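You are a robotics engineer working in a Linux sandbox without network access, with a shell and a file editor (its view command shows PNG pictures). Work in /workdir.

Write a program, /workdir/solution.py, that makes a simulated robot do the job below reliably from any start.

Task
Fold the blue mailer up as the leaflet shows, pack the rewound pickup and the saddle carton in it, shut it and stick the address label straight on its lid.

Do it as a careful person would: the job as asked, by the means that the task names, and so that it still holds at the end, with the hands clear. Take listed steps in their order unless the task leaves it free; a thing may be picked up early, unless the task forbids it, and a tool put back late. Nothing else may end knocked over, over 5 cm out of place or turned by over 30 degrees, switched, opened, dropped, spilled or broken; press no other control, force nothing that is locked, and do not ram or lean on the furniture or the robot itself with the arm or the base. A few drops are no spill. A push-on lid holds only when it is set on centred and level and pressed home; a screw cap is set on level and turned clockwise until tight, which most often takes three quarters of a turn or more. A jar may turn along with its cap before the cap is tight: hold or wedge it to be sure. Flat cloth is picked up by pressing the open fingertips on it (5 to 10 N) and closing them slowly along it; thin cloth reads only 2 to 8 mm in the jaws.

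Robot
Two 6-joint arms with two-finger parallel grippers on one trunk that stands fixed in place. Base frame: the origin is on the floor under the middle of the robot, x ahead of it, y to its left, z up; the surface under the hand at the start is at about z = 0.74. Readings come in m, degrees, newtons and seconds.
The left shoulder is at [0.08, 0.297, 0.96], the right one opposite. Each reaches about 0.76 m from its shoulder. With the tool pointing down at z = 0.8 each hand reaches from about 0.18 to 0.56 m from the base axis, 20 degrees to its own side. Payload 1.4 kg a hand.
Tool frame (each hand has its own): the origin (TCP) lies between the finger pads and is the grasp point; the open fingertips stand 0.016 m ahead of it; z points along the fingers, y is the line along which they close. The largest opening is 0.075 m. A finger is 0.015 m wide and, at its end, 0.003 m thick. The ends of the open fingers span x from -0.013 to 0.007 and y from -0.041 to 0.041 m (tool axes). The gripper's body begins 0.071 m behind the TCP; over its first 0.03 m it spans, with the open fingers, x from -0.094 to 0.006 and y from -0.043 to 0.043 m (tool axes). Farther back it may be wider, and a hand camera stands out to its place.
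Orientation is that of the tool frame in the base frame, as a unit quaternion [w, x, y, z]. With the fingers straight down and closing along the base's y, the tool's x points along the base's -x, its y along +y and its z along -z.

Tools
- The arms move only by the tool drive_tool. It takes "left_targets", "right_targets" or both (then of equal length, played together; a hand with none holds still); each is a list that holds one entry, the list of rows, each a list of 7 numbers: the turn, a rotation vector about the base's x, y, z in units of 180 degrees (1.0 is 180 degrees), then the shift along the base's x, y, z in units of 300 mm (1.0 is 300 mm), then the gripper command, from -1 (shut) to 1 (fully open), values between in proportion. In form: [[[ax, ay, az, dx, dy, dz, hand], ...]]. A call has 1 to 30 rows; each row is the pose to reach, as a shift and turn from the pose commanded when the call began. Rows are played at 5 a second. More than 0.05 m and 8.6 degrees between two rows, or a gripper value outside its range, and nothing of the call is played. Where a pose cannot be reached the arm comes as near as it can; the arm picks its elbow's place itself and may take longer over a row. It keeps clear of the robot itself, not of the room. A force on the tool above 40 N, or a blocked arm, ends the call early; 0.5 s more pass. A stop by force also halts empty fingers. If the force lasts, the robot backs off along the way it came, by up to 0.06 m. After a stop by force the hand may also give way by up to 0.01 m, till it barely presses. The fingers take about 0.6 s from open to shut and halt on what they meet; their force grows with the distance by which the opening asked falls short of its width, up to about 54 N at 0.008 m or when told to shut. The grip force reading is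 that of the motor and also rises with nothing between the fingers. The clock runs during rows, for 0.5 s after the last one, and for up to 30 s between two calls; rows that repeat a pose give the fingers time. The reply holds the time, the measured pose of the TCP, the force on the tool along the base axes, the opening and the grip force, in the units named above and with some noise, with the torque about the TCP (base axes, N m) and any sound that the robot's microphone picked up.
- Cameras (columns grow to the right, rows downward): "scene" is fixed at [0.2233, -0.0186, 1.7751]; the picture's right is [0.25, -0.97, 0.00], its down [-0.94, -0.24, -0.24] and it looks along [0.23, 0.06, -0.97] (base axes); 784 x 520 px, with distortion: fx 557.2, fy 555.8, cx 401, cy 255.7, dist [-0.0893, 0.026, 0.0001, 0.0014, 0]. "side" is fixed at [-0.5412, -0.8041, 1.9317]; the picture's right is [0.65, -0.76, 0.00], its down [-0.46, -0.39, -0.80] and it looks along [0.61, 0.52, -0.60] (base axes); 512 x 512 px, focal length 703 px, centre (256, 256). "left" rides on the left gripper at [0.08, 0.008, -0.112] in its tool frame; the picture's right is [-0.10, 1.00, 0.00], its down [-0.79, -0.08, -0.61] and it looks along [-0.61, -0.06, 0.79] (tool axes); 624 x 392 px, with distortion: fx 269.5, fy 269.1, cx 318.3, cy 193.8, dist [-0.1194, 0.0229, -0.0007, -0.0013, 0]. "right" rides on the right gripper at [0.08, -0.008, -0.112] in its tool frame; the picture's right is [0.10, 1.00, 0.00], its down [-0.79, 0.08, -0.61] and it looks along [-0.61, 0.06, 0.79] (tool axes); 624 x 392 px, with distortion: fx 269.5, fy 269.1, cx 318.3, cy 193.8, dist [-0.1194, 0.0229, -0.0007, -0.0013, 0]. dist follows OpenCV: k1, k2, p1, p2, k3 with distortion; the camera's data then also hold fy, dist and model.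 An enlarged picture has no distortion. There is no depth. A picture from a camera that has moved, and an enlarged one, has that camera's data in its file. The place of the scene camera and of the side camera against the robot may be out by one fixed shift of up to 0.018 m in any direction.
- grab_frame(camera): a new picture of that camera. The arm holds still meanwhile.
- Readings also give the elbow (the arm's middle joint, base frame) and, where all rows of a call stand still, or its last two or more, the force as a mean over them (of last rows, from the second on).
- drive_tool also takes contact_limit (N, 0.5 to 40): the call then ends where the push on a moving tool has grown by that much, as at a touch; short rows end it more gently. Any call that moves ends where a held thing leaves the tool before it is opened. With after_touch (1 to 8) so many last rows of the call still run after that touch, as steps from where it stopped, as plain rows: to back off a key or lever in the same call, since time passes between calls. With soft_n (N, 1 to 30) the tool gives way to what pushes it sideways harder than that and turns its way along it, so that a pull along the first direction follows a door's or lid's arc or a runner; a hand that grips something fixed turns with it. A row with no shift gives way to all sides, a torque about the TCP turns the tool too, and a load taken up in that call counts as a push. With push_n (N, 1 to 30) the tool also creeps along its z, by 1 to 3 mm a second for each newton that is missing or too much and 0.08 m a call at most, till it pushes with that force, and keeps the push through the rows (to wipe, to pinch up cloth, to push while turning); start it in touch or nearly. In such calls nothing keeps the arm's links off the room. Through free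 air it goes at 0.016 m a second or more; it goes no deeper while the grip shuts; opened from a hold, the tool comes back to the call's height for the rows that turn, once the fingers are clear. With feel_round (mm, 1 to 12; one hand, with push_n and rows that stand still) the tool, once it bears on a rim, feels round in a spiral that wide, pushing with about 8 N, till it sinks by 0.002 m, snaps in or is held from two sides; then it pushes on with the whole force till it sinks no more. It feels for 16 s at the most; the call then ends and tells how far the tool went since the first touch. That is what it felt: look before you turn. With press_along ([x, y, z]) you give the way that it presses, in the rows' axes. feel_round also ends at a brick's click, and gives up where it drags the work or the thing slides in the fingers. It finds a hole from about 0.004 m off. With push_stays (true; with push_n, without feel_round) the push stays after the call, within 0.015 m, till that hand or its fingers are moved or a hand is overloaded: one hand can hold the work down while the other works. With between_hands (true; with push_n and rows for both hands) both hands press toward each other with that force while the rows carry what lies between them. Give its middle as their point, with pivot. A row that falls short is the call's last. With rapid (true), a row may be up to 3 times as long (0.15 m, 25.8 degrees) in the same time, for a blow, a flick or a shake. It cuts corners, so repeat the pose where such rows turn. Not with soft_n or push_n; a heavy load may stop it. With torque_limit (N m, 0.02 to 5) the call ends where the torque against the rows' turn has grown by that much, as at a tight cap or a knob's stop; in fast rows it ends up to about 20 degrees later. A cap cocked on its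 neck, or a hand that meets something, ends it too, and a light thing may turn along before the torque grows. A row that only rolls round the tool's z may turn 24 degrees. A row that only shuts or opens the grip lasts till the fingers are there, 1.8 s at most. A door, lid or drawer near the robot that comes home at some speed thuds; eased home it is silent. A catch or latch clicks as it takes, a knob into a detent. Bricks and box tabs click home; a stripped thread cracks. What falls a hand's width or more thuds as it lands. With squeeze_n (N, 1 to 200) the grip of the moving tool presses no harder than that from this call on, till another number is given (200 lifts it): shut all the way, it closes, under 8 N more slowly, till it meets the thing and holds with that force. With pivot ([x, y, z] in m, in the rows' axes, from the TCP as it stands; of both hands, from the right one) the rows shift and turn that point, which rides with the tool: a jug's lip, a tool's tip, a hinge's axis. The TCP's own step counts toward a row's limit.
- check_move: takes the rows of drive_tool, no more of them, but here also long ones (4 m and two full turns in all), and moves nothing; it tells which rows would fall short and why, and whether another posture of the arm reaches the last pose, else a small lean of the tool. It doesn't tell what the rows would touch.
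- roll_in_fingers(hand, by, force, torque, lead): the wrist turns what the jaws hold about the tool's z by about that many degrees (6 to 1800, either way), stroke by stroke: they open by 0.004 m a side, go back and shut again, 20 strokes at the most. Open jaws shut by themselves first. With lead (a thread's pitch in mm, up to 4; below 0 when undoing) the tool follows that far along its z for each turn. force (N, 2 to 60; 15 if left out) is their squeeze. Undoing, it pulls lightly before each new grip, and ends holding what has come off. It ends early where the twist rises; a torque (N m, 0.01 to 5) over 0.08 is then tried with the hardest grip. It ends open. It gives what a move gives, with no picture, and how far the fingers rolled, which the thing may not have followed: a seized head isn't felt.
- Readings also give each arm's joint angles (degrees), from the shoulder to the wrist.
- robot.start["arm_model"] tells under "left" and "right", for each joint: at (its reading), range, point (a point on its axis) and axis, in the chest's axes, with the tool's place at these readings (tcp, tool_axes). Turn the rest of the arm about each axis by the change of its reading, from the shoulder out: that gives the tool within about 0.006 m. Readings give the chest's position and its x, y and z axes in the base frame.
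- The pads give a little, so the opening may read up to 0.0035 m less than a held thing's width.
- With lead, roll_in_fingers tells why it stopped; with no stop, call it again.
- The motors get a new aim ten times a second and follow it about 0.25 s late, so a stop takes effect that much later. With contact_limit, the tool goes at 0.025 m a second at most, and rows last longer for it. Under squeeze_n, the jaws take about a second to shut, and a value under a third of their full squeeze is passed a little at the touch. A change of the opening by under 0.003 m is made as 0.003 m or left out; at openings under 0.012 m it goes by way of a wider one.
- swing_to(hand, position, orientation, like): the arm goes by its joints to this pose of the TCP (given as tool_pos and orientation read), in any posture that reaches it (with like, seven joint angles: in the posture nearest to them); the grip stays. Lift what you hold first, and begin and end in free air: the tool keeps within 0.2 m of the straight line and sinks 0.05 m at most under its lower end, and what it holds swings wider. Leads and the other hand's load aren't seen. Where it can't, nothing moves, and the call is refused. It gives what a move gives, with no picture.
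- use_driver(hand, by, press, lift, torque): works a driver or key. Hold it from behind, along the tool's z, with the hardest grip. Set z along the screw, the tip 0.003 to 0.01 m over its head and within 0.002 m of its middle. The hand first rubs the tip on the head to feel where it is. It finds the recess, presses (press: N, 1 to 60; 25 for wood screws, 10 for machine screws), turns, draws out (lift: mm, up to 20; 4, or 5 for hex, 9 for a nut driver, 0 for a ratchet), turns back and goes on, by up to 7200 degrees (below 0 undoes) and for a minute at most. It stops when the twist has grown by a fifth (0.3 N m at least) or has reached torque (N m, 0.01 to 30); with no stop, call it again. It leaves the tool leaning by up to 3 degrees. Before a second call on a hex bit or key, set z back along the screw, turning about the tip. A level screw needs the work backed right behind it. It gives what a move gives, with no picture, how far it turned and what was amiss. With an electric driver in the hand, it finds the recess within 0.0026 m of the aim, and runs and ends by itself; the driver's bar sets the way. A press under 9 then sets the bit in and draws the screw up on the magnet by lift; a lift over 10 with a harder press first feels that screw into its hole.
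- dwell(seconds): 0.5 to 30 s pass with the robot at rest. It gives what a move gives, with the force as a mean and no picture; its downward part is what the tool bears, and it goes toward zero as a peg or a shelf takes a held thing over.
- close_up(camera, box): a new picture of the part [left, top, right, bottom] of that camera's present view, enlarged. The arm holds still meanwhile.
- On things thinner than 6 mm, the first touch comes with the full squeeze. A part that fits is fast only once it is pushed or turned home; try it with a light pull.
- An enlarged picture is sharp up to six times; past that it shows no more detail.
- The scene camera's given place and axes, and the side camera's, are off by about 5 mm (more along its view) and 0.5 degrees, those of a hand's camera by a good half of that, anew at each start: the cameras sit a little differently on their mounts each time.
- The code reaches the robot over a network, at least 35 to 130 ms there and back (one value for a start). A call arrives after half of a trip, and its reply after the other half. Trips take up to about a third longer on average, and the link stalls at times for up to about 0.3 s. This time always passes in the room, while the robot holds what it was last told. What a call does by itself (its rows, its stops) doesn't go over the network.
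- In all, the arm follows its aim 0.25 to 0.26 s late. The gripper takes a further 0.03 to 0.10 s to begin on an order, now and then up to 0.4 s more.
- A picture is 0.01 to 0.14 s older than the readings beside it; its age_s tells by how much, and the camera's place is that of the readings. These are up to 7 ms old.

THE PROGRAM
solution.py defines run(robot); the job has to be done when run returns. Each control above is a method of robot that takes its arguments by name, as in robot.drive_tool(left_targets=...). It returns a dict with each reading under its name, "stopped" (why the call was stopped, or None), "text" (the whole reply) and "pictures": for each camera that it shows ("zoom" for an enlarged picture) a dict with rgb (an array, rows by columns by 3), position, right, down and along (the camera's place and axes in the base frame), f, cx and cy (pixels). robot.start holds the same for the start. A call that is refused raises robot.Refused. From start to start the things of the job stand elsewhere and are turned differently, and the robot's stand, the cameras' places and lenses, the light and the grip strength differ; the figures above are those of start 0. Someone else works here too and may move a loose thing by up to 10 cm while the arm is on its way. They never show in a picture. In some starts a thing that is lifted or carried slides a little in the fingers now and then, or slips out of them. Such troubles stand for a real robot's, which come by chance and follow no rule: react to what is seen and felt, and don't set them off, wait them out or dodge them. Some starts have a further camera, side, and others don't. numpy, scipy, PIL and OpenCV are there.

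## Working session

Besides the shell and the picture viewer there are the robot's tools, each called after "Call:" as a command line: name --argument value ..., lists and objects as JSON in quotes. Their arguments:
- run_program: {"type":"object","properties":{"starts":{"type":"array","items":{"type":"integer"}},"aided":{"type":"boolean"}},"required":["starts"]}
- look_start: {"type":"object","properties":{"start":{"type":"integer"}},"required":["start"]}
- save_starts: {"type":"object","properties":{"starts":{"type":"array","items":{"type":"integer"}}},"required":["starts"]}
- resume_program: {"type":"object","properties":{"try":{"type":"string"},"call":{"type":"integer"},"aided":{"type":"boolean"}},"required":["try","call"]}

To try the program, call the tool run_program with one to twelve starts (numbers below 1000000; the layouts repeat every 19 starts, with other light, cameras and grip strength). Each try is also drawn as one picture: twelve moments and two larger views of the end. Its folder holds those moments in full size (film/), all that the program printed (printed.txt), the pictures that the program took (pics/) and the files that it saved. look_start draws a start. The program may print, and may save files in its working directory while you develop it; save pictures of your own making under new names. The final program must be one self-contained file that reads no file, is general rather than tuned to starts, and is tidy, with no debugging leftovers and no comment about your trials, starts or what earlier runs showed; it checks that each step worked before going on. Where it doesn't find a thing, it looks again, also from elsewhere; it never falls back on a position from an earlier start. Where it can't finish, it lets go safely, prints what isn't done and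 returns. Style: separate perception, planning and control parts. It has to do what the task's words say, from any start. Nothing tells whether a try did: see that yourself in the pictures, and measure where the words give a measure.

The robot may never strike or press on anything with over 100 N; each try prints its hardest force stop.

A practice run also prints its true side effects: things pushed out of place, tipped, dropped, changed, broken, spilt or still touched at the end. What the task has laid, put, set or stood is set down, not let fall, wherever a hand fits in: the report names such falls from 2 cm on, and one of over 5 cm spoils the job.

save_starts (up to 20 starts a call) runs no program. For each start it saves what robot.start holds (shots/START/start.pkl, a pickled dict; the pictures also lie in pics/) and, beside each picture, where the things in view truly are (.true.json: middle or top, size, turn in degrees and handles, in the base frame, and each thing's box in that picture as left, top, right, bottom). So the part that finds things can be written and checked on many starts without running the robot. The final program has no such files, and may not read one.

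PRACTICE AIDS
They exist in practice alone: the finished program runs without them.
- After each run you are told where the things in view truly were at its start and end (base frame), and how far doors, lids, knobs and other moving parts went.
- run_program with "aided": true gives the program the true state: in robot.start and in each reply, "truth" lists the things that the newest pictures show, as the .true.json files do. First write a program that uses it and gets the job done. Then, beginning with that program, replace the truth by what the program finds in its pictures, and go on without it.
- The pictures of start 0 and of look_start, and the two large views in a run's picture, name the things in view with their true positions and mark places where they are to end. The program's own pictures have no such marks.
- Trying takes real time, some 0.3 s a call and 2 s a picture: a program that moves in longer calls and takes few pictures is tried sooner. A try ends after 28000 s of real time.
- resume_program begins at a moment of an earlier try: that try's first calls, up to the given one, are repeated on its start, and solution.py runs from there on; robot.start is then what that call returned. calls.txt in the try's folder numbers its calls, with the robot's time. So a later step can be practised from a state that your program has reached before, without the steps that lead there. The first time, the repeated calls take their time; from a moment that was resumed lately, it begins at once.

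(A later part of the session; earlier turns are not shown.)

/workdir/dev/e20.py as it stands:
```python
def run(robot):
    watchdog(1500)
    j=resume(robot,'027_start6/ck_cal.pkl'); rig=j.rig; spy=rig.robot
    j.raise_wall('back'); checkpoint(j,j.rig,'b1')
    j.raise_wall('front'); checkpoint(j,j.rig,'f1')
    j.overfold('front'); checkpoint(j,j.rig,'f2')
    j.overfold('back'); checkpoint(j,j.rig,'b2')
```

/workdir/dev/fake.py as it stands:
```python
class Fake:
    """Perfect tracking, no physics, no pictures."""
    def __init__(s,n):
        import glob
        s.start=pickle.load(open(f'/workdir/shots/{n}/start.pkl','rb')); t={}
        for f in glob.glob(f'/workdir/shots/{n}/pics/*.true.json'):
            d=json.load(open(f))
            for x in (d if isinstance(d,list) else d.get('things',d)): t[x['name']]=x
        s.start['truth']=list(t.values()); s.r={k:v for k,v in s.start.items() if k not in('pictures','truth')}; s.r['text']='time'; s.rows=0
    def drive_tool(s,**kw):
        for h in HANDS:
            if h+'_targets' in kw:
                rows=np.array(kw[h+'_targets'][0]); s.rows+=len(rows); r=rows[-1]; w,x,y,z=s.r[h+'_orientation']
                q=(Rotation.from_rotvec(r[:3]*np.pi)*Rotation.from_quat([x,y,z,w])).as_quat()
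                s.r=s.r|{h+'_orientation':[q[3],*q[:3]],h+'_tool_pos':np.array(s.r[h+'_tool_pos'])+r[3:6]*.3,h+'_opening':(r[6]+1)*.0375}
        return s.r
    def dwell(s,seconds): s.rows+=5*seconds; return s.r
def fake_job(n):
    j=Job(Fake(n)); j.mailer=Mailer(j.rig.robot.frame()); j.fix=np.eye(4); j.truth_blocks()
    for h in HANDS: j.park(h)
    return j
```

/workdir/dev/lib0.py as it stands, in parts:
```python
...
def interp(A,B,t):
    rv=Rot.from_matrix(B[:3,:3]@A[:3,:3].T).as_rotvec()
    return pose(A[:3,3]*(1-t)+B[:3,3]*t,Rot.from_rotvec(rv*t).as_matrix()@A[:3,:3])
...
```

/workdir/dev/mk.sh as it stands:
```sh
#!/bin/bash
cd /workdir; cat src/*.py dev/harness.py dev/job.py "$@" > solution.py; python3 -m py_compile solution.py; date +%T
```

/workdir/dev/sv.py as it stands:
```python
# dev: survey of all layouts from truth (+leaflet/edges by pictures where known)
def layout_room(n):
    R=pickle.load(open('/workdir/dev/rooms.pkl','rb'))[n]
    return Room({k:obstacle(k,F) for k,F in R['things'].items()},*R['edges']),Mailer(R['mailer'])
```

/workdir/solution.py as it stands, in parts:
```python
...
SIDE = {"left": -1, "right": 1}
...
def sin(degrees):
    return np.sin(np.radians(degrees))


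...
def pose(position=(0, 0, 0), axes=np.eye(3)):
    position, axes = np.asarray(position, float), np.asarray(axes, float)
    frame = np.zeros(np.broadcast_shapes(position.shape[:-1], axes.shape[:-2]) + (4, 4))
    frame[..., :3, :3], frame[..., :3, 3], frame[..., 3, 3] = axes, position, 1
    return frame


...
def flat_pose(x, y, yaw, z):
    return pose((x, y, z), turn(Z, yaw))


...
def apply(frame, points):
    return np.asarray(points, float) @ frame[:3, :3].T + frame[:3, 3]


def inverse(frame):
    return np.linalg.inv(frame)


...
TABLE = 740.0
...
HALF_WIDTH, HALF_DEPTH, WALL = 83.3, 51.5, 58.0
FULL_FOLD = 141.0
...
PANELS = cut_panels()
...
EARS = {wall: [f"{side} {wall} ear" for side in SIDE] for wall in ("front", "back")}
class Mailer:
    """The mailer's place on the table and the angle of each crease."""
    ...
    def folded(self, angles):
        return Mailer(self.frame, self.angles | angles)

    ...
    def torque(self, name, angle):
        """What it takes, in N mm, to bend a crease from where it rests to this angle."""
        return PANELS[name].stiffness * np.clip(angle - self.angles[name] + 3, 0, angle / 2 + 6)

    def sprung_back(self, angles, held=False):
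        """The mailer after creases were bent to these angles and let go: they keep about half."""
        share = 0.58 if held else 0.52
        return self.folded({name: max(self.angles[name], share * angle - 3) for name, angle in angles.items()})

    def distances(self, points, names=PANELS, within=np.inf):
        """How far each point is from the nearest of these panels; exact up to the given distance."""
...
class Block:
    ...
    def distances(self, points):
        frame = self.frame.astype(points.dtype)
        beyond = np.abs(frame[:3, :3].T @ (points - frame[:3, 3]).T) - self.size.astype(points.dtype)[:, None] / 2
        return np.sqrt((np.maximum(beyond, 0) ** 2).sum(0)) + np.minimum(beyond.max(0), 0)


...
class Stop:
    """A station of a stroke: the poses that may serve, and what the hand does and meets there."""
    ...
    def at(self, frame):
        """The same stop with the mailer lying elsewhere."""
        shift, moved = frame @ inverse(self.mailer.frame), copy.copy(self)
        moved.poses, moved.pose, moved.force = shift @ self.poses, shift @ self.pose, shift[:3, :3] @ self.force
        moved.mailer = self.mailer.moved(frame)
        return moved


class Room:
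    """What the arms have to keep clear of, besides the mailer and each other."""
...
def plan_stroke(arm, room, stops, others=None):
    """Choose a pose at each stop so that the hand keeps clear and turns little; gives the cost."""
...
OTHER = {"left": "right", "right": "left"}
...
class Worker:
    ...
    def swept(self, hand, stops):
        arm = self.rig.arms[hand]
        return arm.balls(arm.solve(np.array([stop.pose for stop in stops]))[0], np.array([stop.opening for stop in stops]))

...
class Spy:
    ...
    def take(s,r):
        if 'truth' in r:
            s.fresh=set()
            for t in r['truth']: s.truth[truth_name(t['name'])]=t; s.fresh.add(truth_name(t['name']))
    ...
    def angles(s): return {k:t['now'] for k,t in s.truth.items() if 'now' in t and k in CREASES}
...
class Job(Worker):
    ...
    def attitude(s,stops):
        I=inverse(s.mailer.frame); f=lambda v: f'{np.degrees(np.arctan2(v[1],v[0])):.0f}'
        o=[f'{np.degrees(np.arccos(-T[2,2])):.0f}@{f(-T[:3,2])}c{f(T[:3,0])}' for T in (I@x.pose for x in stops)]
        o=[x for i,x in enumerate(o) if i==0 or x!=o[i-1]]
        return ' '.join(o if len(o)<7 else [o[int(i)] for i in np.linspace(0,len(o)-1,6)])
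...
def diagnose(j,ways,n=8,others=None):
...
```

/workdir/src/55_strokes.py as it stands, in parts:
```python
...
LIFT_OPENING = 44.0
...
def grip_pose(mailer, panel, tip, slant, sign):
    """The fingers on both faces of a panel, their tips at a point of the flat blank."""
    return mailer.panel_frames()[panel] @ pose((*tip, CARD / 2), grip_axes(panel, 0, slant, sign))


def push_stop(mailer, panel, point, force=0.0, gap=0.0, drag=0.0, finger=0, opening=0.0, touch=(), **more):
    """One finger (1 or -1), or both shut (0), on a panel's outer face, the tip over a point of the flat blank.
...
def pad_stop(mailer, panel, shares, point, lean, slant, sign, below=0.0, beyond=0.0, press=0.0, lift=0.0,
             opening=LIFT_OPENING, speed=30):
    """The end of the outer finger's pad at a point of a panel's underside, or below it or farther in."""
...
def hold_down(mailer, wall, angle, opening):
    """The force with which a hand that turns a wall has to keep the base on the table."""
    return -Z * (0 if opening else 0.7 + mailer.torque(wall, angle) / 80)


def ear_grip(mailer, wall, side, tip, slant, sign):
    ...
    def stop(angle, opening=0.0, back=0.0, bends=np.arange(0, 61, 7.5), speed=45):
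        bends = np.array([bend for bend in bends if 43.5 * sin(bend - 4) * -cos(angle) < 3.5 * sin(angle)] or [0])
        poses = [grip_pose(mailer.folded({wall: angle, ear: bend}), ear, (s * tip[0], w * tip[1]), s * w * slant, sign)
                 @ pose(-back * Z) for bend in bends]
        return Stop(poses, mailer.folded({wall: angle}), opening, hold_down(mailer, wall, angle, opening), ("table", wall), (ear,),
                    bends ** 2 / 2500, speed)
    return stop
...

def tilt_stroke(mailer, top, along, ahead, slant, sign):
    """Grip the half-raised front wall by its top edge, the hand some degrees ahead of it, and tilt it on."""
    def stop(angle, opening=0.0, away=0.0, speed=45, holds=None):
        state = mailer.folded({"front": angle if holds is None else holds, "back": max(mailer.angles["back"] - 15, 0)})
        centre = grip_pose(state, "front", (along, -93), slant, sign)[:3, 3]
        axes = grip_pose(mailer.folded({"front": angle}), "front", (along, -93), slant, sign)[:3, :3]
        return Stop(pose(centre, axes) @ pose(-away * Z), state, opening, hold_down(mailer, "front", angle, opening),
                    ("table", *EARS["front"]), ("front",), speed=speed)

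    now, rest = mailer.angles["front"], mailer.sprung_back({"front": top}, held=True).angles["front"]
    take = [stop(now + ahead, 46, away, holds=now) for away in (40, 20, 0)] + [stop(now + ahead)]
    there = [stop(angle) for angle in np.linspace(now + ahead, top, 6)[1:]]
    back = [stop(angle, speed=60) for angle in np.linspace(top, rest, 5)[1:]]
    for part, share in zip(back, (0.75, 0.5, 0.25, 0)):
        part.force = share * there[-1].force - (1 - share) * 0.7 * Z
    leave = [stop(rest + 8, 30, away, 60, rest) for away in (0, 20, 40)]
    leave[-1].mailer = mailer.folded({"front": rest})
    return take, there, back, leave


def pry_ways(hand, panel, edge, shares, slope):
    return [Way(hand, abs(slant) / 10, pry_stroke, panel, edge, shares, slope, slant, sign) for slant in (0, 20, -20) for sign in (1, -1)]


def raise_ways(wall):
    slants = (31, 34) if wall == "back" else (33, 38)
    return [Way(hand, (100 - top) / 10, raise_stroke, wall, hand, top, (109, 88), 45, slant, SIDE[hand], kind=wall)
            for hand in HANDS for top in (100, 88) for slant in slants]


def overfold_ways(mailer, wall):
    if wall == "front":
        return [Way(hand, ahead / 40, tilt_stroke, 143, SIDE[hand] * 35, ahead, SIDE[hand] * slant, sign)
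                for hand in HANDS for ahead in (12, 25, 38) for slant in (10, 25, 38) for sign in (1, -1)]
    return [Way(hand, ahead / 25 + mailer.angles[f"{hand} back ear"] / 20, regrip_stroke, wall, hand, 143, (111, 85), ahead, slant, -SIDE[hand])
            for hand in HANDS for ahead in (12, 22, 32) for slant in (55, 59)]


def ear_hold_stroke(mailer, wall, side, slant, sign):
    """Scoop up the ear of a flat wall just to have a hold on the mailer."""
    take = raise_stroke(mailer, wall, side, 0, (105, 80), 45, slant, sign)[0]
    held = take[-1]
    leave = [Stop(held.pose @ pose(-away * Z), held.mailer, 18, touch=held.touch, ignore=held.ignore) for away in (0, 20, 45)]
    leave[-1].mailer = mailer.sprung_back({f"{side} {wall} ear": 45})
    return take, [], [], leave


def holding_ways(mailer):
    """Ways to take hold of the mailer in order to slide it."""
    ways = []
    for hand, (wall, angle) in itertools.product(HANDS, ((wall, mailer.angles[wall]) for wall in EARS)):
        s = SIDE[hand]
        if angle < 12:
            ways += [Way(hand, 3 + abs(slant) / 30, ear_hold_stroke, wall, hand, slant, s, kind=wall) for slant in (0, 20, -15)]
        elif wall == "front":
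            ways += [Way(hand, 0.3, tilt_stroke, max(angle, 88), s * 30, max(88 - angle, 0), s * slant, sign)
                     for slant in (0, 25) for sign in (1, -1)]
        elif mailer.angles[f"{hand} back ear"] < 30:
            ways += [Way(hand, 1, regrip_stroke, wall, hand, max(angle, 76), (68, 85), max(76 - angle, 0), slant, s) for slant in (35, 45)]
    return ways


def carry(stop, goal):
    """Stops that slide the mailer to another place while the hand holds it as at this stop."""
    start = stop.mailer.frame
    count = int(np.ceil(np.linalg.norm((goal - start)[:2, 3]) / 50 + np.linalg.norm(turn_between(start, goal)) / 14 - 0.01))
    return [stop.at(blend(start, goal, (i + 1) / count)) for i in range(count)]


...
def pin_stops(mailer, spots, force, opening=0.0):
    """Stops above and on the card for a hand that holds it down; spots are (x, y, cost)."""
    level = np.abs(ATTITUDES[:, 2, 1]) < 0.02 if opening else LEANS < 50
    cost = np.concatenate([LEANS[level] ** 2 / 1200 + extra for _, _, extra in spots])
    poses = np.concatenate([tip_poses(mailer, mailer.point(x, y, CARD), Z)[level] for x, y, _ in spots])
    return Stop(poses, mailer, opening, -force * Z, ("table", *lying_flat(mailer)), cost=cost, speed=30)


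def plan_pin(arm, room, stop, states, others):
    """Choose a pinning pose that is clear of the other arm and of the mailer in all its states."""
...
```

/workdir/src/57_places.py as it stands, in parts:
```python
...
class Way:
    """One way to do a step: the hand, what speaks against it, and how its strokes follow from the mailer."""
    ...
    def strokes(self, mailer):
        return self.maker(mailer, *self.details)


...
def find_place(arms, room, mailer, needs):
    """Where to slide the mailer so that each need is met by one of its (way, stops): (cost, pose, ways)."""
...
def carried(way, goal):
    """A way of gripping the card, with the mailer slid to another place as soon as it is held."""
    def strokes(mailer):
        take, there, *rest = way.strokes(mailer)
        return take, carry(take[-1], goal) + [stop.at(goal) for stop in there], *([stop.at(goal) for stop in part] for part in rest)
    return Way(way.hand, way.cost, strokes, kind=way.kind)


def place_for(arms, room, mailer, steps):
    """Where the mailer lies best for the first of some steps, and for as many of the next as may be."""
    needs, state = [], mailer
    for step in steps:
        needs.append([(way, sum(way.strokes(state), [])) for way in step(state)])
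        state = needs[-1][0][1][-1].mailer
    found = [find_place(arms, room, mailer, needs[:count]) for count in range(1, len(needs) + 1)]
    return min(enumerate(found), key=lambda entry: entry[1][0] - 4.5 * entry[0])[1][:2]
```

```bash
cd /workdir && python3 - <<'E'
p='/workdir/src/55_strokes.py'; s=open(p).read()
s=s.replace('''hold_down(mailer, wall, angle, opening), ("table", wall), (ear,),
                    bends ** 2 / 2500, speed)''','''hold_down(mailer, wall, angle, opening),
                    ("table", wall, f"{side} wing"), (ear,), bends ** 2 / 2500, speed)''')
open(p,'w').write(s)
E
dev/mk.sh dev/e20.py; cat > dev/b2.py <<'E'
import sys
exec(open('/workdir/solution.py').read()); exec(open('/workdir/dev/fake.py').read()); exec(open('/workdir/dev/sv.py').read())
j=Job(Fake(10)); j.room=Room()
for P in ((360,60,-110),(360,0,-90),(340,0,-120)):
    j.mailer=Mailer(flat_pose(*P,TABLE),{'back':55,'front':55,'left back ear':20,'right front ear':20}); t=time.time(); print(P)
    diagnose(j,overfold_ways(j.mailer,'front'),5)
j.mailer=Mailer(flat_pose(300,-60,-80,TABLE),{'back':55,'left back ear':20})
diagnose(j,holding_ways(j.mailer),8)
E
timeout 500 python3 dev/b2.py
```

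```text
22:27:20
(360, 60, -110)
l [143, -35, 12, -38, -1] 16 8=j3:-16
r [143, 35, 25, 10, -1] 16 8=j3:-90
r [143, 35, 25, 25, -1] 16 8=tuck:-34b200
r [143, 35, 25, 38, -1] 16 8=tuck:-17b200
r [143, 35, 38, 10, -1] 16 8=j3:-90
(360, 0, -90)
l [143, -35, 12, -25, 1] 16 8=j3:-17
l [143, -35, 12, -38, 1] 16 8=j3:3
r [143, 35, 12, 25, -1] 16 8=j3:-17
r [143, 35, 12, 38, -1] 16 8=j3:3
l [143, -35, 25, -25, 1] 16 8=j3:-17
(340, 0, -120)
r [143, 35, 38, 10, -1] 16 8=lid:-38b200
l [143, -35, 12, -10, 1] 16 7=j3:-21 8=j3:-90 9=j3:-18
l [143, -35, 12, -10, -1] 16 7=j3:-11 8=j3:-90 9=j3:-10
l [143, -35, 12, -25, 1] 16 7=j3:-14 8=j3:-90 9=j3:-12
l [143, -35, 12, -25, -1] 16 7=j3:-5 8=j3:-90 9=j3:-4
r ['front', 'right', -15, 1] 13 0=platform:-19b138 1=platform:-25b138 2=platform:-27b138 3=platform:-21b138 4=platform:-12b138 5=platform:-4b138
l ['back', 'left', 76, (68, 85), 21, 35, -1] 12 2=lw:-11b60 3=lw:-13b104 4=lw:-10b104 5=lw:-10b104 6=lw:-10b104 7=lw:-10b104 8=lw:-10b104
r ['back', 'right', 76, (68, 85), 21, 35, 1] 12 1=rw:-12b60 2=rw:-14b74 3=rw:-10b104 4=rw:-10b104 5=rw:-10b104 6=rw:-10b104 7=rw:-10b104
l ['back', 'left', 76, (68, 85), 21, 45, -1] 12 1=lw:-4b36 2=lw:-12b60 3=lw:-15b104 4=lw:-12b104 5=lw:-12b104 6=lw:-12b104 7=lw:-12b104
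r ['back', 'right', 76, (68, 85), 21, 45, 1] 12 0=rw:-4b36 1=rw:-12b60 2=lid:-15b74 3=rw:-12b104 4=rw:-12b104 5=rw:-12b104 6=rw:-12b104
l ['front', 'left', 0, -1] 13 0=platform:-29b138 1=platform:-49b138 2=platform:-49b138 3=platform:-42b138 4=platform:-41b138 5=platform:-42b138 6=platform:-45b138
r ['front', 'right', 0, 1] 13 0=platform:-29b138 1=platform:-37b138 2=platform:-38b138 3=platform:-36b138 4=platform:-34b138 5=platform:-32b138 6=platform:-30b138
l ['front', 'left', -15, -1] 13 0=platform:-23b138 1=platform:-42b138 2=platform:-42b138 3=platform:-34b138 4=platform:-31b138 5=platform:-30b138 6=platform:-32b138
```

```bash
cd /workdir && python3 - <<'E'
p='/workdir/src/55_strokes.py'; s=open(p).read()
a=s.index('def tilt_stroke'); b=s.index('def pry_ways')
s=s[:a]+'''def edge_hold_stroke(mailer, panel, crease, angle, tip, slant, sign):
    """Grip a raised panel, which brings a crease to an angle, just to have a hold on the mailer."""
    def stop(opening, away, state):
        axes = grip_pose(held, panel, tip, slant, sign)[:3, :3]
        return Stop(pose(grip_pose(state, panel, tip, slant, sign)[:3, 3], axes) @ pose(-away * Z), state, opening,
                    -Z * (0 if opening else 0.7), ("table", *(name for name in PANELS if PANELS[name].parent == panel)), (panel,))

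    held = mailer.folded({crease: angle})
    opened = [stop(44, away, mailer) for away in (0, 25, 50, 75) if away < 30 + mailer.distances(np.zeros((1, 3))).size * (50 if panel == "lid" else 25)]
    return opened[::-1] + [stop(0, 0, held)], [], [], opened


def front_stroke(mailer, along, sign):
    """Draw the front wall up by friction with one finger's pad, then push it right over: to there, and back."""
    def lift(angle, **more):
        return pad_stop(mailer.folded({"front": angle}), "front", {"front": 1}, (along, -109.6), 3.5, 0, sign, **more)

    def push(angle, load=1.0, gap=0.0):
        state = mailer.folded({"front": angle})
        return push_stop(state, "front", (along, -96), load * mailer.torque("front", angle) / 45, gap, finger=-sign,
                         opening=np.interp(angle, (60, 100), (LIFT_OPENING, 14)), touch=EARS["front"], speed=45)

    now = mailer.angles["front"]
    there = [lift(now, below=-22, beyond=-7, speed=50), lift(now, below=9, beyond=-7, lift=-3.5 * (now < 9)),
             lift(now, below=9, beyond=3, press=6, lift=-3.5 * (now < 9))]
    below = min(9, WALL * sin(now))
    there += [lift(angle, below=below, beyond=3, press=6 - angle / 14, lift=1.5 + angle / 40, speed=40) for angle in range(12, 61, 12) if angle > now + 4]
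    there += [push(angle) for angle in (76, 92, 108, 124, 137, 145) if angle > now]
    rest = mailer.sprung_back({"front": FULL_FOLD}, held=True).angles["front"]
    back = [push(130, 0.6), push(112, 0.3), push(95, 0), push(rest, 0, 8)]
    return there, back + [Stop(pose(30 * Z) @ back[-1].poses, back[-1].mailer, back[-1].opening)]


'''+s[b:]
a=s.index('def overfold_ways'); b=s.index('def ear_hold_stroke')
s=s[:a]+'''def front_ways():
    return [Way(hand, 0, front_stroke, SIDE[hand] * 36, sign) for hand in HANDS for sign in (1, -1)]


def overfold_ways(mailer):
    return [Way(hand, ahead / 25 + mailer.angles[f"{hand} back ear"] / 20, regrip_stroke, "back", hand, 143, (111, 85), ahead, slant, -SIDE[hand])
            for hand in HANDS for ahead in (12, 22, 32) for slant in (55, 59)]


'''+s[b:]
s=s.replace('''def raise_ways(wall):
    slants = (31, 34) if wall == "back" else (33, 38)
    return [Way(hand, (100 - top) / 10, raise_stroke, wall, hand, top, (109, 88), 45, slant, SIDE[hand], kind=wall)
            for hand in HANDS for top in (100, 88) for slant in slants]
''','''def raise_ways():
    return [Way(hand, (100 - top) / 10, raise_stroke, "back", hand, top, (109, 88), 45, slant, SIDE[hand], kind="back")
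            for hand in HANDS for top in (100, 88) for slant in (31, 34)]
''')
s=s.replace('''    opened = [stop(44, away, mailer) for away in (0, 25, 50, 75) if away < 30 + mailer.distances(np.zeros((1, 3))).size * (50 if panel == "lid" else 25)]
''','''    opened = [stop(44, part * depth, mailer) for part in (0, 0.5, 1)]
''').replace("def edge_hold_stroke(mailer, panel, crease, angle, tip, slant, sign):","def edge_hold_stroke(mailer, panel, crease, angle, tip, depth, slant, sign):")
a=s.index('        elif wall == "front":'); b=s.index('    return ways\n',a)
s=s[:a]+'''        elif wall == "front" and angle > 55:
            ways += [Way(hand, 0.3, edge_hold_stroke, wall, wall, 86, (s * 30, -93), 42, s * slant, sign) for slant in (0, 25) for sign in (1, -1)]
        elif wall == "back":
            ways += [Way(hand, 1, edge_hold_stroke, "lid", wall, max(angle, 72), (s * 60, 172), 85, -s * slant, s) for slant in (50, 62)]
'''+s[b:]
open(p,'w').write(s)
p='/workdir/src/57_places.py'; s=open(p).read()
s=s.replace('''        take, there, *rest = way.strokes(mailer)
        return take, carry(take[-1], goal) + [stop.at(goal) for stop in there], *([stop.at(goal) for stop in part] for part in rest)
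''','''        take, there, *rest = way.strokes(mailer)
        early = [stop for stop in there if stop.mailer.angles["back"] < 55]
        later = carry((take + early)[-1], goal) + [stop.at(goal) for stop in there[len(early):]]
        return take, early + later, *([stop.at(goal) for stop in part] for part in rest)
''').replace("with the mailer slid to another place as soon as it is held","with the mailer slid to another place once it is held and its lid is up")
s=s.replace('''    found = [find_place(arms, room, mailer, needs[:count]) for count in range(1, len(needs) + 1)]
''','''    found = [find_place(arms, room, outline, needs[:count]) for count in range(1, len(needs) + 1)]
''').replace("def place_for(arms, room, mailer, steps):","def place_for(arms, room, mailer, steps, outline):")
open(p,'w').write(s)
E
dev/mk.sh dev/e20.py; cat > dev/b2.py <<'E'
import sys
exec(open('/workdir/solution.py').read()); exec(open('/workdir/dev/fake.py').read()); exec(open('/workdir/dev/sv.py').read())
j=Job(Fake(10)); j.room=Room(); arms=j.rig.arms
for P in ((360,0,-70),(340,0,-70),(320,0,-70),(340,0,-90),(300,0,-60),(340,-100,-70)):
    j.mailer=m=Mailer(flat_pose(*P,TABLE),{'back':50,'left back ear':20}); t=time.time(); print(P)
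    for w in front_ways():
        st=sum(w.strokes(m),[]); c=plan_stroke(arms[w.hand],j.room,st); o=f'{w.hand} {w.details} {c:.1f}'
        if np.isfinite(c):
            pin=pin_stops(m,[(-SIDE[w.hand]*x,y,(x+40)/40) for x in (10,30,50,65) for y in (15,35)],22)
            pc=plan_pin(arms[OTHER[w.hand]],j.room,pin,[x.mailer for x in st[2::2]],j.swept(w.hand,st[::2]))
            print(' ',o,j.attitude(st),f'pin {pc:.1f}',apply(inverse(m.frame),pin.pose[:3,3]),j.attitude([pin]))
    print(round(time.time()-t,1))
diagnose(j,front_ways(),4)
j.mailer=Mailer(flat_pose(300,-60,-80,TABLE),{'back':55,'left back ear':20})
diagnose(j,holding_ways(j.mailer),5)
E
timeout 500 python3 dev/b2.py
```

```text
22:29:06
(360, 0, -70)
  left (-36, 1) 0.3 4@-90c180 12@-90c180 pin 2.7 [65. 35.  4.] 12@45c179
  right (36, 1) 0.7 4@-90c180 12@-45c-179 pin 1.7 [-10.   15.    5.3] 24@180c-132
  right (36, -1) 0.3 4@-90c-0 12@-90c-0 pin 3.6 [-50.   35.    6.8] 36@170c-152
1.6
(340, 0, -70)
  left (-36, 1) 0.4 4@-90c180 12@-90c180 pin 2.7 [65. 35.  4.] 12@45c179
  right (36, 1) 1.0 4@-90c180 12@-0c180 pin 2.2 [-30.   15.    5.3] 24@180c-132
  right (36, -1) 0.3 4@-90c-0 12@-90c-0 pin 3.6 [-50.   35.    6.8] 36@170c-152
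1.6
(320, 0, -70)
0.2
(340, 0, -90)
  left (-36, 1) 0.3 4@-90c180 12@-90c180 pin 3.6 [50.  35.   6.8] 36@10c-28
  right (36, -1) 0.3 4@-90c0 12@-90c-0 pin 3.6 [-50.   35.    6.8] 36@170c-152
1.4
(300, 0, -60)
0.2
(340, -100, -70)
  left (-36, 1) 0.4 4@-90c180 12@-90c180 pin 2.7 [65. 35.  4.] 12@45c179
  right (36, 1) 0.3 4@-90c180 12@-90c180 pin 2.0 [-10.   15.    5.2] 24@150c-155
  right (36, -1) 0.3 4@-90c-0 12@-90c-0 pin 3.6 [-50.   35.    6.8] 36@170c-152
1.4
l [-36, 1] 19 0.4
r [36, 1] 19 0.3
r [36, -1] 19 0.3
l [-36, -1] 19 0=j5:-59 1=j5:-59 2=j5:-58 3=j5:-57 4=j5:-57 5=j5:-56 6=j5:-55
l ['lid', 'back', 72, (-60, 172), 85, 50, -1] 7 0.8
l ['lid', 'back', 72, (-60, 172), 85, 62, -1] 7 0.3
r ['lid', 'back', 72, (60, 172), 85, -50, 1] 7 0=j3:-12 1=j3:2 5=j3:2 6=j3:-12
r ['lid', 'back', 72, (60, 172), 85, -62, 1] 7 0=j3:-14 1=j3:0 5=j3:0 6=j3:-14
r ['front', 'right', -15, 1] 13 0=platform:-19b138 1=platform:-25b138 2=platform:-27b138 3=platform:-21b138 4=platform:-12b138 5=platform:-4b138
```

```bash
cd /workdir && ls && wc -l src/*.py dev/*.py | tail -60 && cat src/10_geometry.py src/20_things.py
```

```text
__pycache__
dev
pics
runs
shots
solution.py
src
start0
   286 src/40_perception.py
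   177 src/50_planning.py
   262 src/55_strokes.py
   118 src/57_places.py
   110 src/60_control.py
    99 src/70_job.py
    23 dev/a1.py
    17 dev/a2.py
    14 dev/a3.py
    27 dev/a4.py
    52 dev/a5.py
    18 dev/a6.py
    21 dev/a7.py
    14 dev/a8.py
    50 dev/a9.py
    15 dev/b1.py
    15 dev/b2.py
    18 dev/b3.py
    25 dev/b4.py
     8 dev/b5.py
    17 dev/b6.py
   162 dev/cal.py
    18 dev/dry.py
    18 dev/e1.py
    28 dev/e10.py
    25 dev/e11.py
    22 dev/e12.py
    22 dev/e13.py
    12 dev/e14.py
    14 dev/e15.py
    13 dev/e16.py
    12 dev/e17.py
     9 dev/e18.py
     6 dev/e19.py
    24 dev/e2.py
     7 dev/e20.py
    12 dev/e21.py
    26 dev/e3.py
    23 dev/e4.py
     3 dev/e5.py
    27 dev/e6.py
    27 dev/e7.py
    26 dev/e8.py
    20 dev/e9.py
    21 dev/fake.py
    23 dev/geom0.py
    57 dev/harness.py
    98 dev/job.py
    91 dev/lib0.py
    43 dev/lib1.py
    47 dev/lib2.py
    27 dev/lib3.py
    13 dev/mont.py
     4 dev/sv.py
    17 dev/t1.py
    13 dev/v1.py
    14 dev/v2.py
    13 dev/v3.py
    14 dev/v4.py
  2812 total
"""Fold a roll-end mailer, pack two things in it, shut it and label it.

Lengths are in millimetres, joint angles in radians and all other angles in degrees.
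The mailer's own frame has X to the right, Y from the front wall to the lid and Z up.
"""
import copy
import functools
import itertools

import cv2
import numpy as np
from scipy.optimize import least_squares
from scipy.sparse.csgraph import dijkstra
from scipy.spatial.transform import Rotation

X, Y, Z = np.eye(3)
HANDS = ("left", "right")
SIDE = {"left": -1, "right": 1}


class Trouble(Exception):
    """A step cannot be done or did not work."""


# ======================================================================================
# Geometry
# ======================================================================================

def sin(degrees):
    return np.sin(np.radians(degrees))


def cos(degrees):
    return np.cos(np.radians(degrees))


def unit(v):
    v = np.asarray(v, float)
    return v / np.linalg.norm(v, axis=-1, keepdims=True)


def turn(axis, degrees):
    return cv2.Rodrigues(unit(axis) * np.radians(degrees))[0]


def pose(position=(0, 0, 0), axes=np.eye(3)):
    position, axes = np.asarray(position, float), np.asarray(axes, float)
    frame = np.zeros(np.broadcast_shapes(position.shape[:-1], axes.shape[:-2]) + (4, 4))
    frame[..., :3, :3], frame[..., :3, 3], frame[..., 3, 3] = axes, position, 1
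    return frame


def small_motion(x):
    """The pose for a shift x[:3] and a rotation vector x[3:6] in degrees."""
    return pose(x[:3], cv2.Rodrigues(np.radians(np.array(x[3:6], float)))[0])


def flat_pose(x, y, yaw, z):
    return pose((x, y, z), turn(Z, yaw))


def yaw_of(frame):
    return np.degrees(np.arctan2(frame[1, 0], frame[0, 0]))


def wrap(angle, period=360):
    return (angle + period / 2) % period - period / 2


def apply(frame, points):
    return np.asarray(points, float) @ frame[:3, :3].T + frame[:3, 3]


def inverse(frame):
    return np.linalg.inv(frame)


def turn_between(a, b):
    """The rotation vector, in degrees, that takes the axes of pose a to those of pose b."""
    return np.degrees(Rotation.from_matrix(b[..., :3, :3] @ np.swapaxes(a[..., :3, :3], -1, -2)).as_rotvec())


def blend(a, b, share):
    axes = cv2.Rodrigues(np.radians(turn_between(a, b)) * share)[0] @ a[:3, :3]
    return pose(a[:3, 3] * (1 - share) + b[:3, 3] * share, axes)


def arc(centre, radius, first, last, count):
    return [(centre[0] + radius * cos(a), centre[1] + radius * sin(a)) for a in np.linspace(first, last, count)]


def rectangle(x0, x1, y0, y1):
    return [(x0, y0), (x1, y0), (x1, y1), (x0, y1)]


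# ======================================================================================
# Models of the things
# ======================================================================================

TABLE = 740.0
CARD = 2.6
HALF_WIDTH, HALF_DEPTH, WALL = 83.3, 51.5, 58.0
FULL_FOLD = 141.0
SIZES = {"pickup": (92, 19, 16), "carton": (72, 44, 17), "feeder": (120, 118, 75), "label": (60, 80, 0)}
ITEMS = ("pickup", "carton")
LABEL_ON_FEEDER = (0, -42.7, 75)
LEAFLET_SLOPE = 58.0


class Panel:
    """A flat piece of the blank: its outline there, and the crease that joins it to its parent."""

    def __init__(self, parent, hinge, outward, outline):
        self.parent = parent
        self.hinge = np.array([*hinge, CARD / 2])
        self.outward = np.array([*outward, 0.0])
        self.axis = np.cross(self.outward, Z)
        self.outline = np.array(outline, float)
        if cv2.contourArea(self.outline.astype(np.float32), oriented=True) < 0:
            self.outline = self.outline[::-1]
        hull = cv2.convexHull(self.outline.astype(np.float32))[:, 0].astype(float)
        along = unit(np.roll(hull, -1, 0) - hull)
        self.normals = np.c_[along[:, 1], -along[:, 0]]
        self.limits = (self.normals * hull).sum(1)
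        on_crease = np.abs((self.outline - hinge) @ outward) < 1
        self.stiffness = 0.021 * np.ptp(self.outline[on_crease] @ self.axis[:2]) if parent else 0.0


def cut_panels():
    def mirrored(half):
        return half + [(-x, y) for x, y in half[::-1] if x > 0.01]

    panels = {
        "base": Panel(None, (0, 0), (0, 1), rectangle(-HALF_WIDTH, HALF_WIDTH, -HALF_DEPTH, HALF_DEPTH)),
        "front": Panel("base", (0, -HALF_DEPTH), (0, -1),
                       mirrored(arc((0, -109.6), 11, 90, 0, 5) + [(80, -109.6), (80, -HALF_DEPTH)])),
        "back": Panel("base", (0, HALF_DEPTH), (0, 1), rectangle(-80, 80, HALF_DEPTH, 109.4)),
        "lid": Panel("back", (0, 109.4), (0, 1), rectangle(-72.5, 72.5, 109.4, 209.4)),
        "tuck": Panel("lid", (0, 209.4), (0, 1), mirrored([(67.3, 209.4)] + arc((46.3, 240.3), 21, 0, 90, 5))),
    }
    ear = [(80, 55), (123.5, 55), (127.5, 59), (127.5, 92), (102, 106), (80, 107.3)]
    wing = [(72.5, 112.5), (79, 113.5), (86, 116.5), (94.5, 122.3), (103, 130.5), (113, 143.5), (121, 155),
            (121, 185.5), (72.5, 202.5)]
    for name, s in SIDE.items():
        def add(part, parent, hinge_x, outline):
            panels[f"{name} {part}"] = Panel(parent, (s * hinge_x, 0), (s, 0), [(s * x, y) for x, y in outline])
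        add("front ear", "front", 80, [(x, -y) for x, y in ear])
        add("back ear", "back", 80, ear)
        add("outer", "base", HALF_WIDTH, rectangle(HALF_WIDTH, 141.3, -52.9, 52.9))
        add("top", f"{name} outer", 141.3, rectangle(141.3, 148.1, -48.7, 48.7))
        add("inner", f"{name} top", 148.1, [(148.1, -48.4), (204.3, -45.8), (204.3, 45.8), (148.1, 48.4)])
        add("wing", "lid", 72, wing)
    return panels


PANELS = cut_panels()
CREASES = [name for name in PANELS if name != "base"]
EARS = {wall: [f"{side} {wall} ear" for side in SIDE] for wall in ("front", "back")}


class Mailer:
    """The mailer's place on the table and the angle of each crease."""

    def __init__(self, frame, angles=None):
        self.frame = frame
        self.angles = dict.fromkeys(CREASES, 0.0) | (angles or {})
        self.frames = None

    def folded(self, angles):
        return Mailer(self.frame, self.angles | angles)

    def moved(self, frame):
        return Mailer(frame, self.angles)

    def panel_frames(self):
        """For each panel, the pose that takes its points from the flat blank to the room."""
        if self.frames is None:
            self.frames = {"base": self.frame}
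            for name in CREASES:
                panel = PANELS[name]
                axes = turn(panel.axis, self.angles[name])
                self.frames[name] = self.frames[panel.parent] @ pose(panel.hinge - axes @ panel.hinge, axes)
        return self.frames

    def point(self, x, y, z=0.0):
        return apply(self.frame, (x, y, z))

    def top(self):
        frames = self.panel_frames()
        return max((panel.outline @ frames[name][2, :2]).max() + frames[name][2, 3] for name, panel in PANELS.items()) + CARD

    def direction(self, x, y, z=0.0):
        return self.frame[:3, :3] @ (x, y, z)

    def torque(self, name, angle):
        """What it takes, in N mm, to bend a crease from where it rests to this angle."""
        return PANELS[name].stiffness * np.clip(angle - self.angles[name] + 3, 0, angle / 2 + 6)

    def sprung_back(self, angles, held=False):
        """The mailer after creases were bent to these angles and let go: they keep about half."""
        share = 0.58 if held else 0.52
        return self.folded({name: max(self.angles[name], share * angle - 3) for name, angle in angles.items()})

    def distances(self, points, names=PANELS, within=np.inf):
        """How far each point is from the nearest of these panels; exact up to the given distance."""
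        frames = self.panel_frames()
        nearest = np.full(len(points), np.inf, points.dtype)
        for name in names:
            panel, frame = PANELS[name], frames[name].astype(points.dtype)
            above = np.abs(points @ frame[:3, 2] - frame[:3, 3] @ frame[:3, 2] - CARD / 2) - CARD / 2
            near = np.flatnonzero(above < within)
            flat = frame[:3, :2].T @ (points[near] - frame[:3, 3]).T
            beside = (panel.normals.astype(points.dtype) @ flat - panel.limits.astype(points.dtype)[:, None]).max(0)
            nearest[near] = np.minimum(nearest[near], np.hypot(np.maximum(beside, 0), np.maximum(above[near], 0)))
        return nearest


class Block:
    """A box-shaped thing or obstacle; the frame's origin is its middle."""

    def __init__(self, frame, size):
        self.frame, self.size = frame, np.array(size, float)
        self.top = frame[2, 3] + np.abs(frame[2, :3]) @ self.size / 2

    def distances(self, points):
        frame = self.frame.astype(points.dtype)
        beyond = np.abs(frame[:3, :3].T @ (points - frame[:3, 3]).T) - self.size.astype(points.dtype)[:, None] / 2
        return np.sqrt((np.maximum(beyond, 0) ** 2).sum(0)) + np.minimum(beyond.max(0), 0)


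def obstacle(name, frame):
    """The block that a thing fills, from its pose on the table."""
    if name == "leaflet":
        return Block(frame @ pose(axes=turn(X, LEAFLET_SLOPE)) @ pose((0, 151, -60)), (440, 302, 120))
    if name == "feeder":
        return Block(frame @ pose((0, -12, 37.5)), (120, 142, 75))
    return Block(frame @ pose((0, 0, SIZES[name][2] / 2)), SIZES[name])
```

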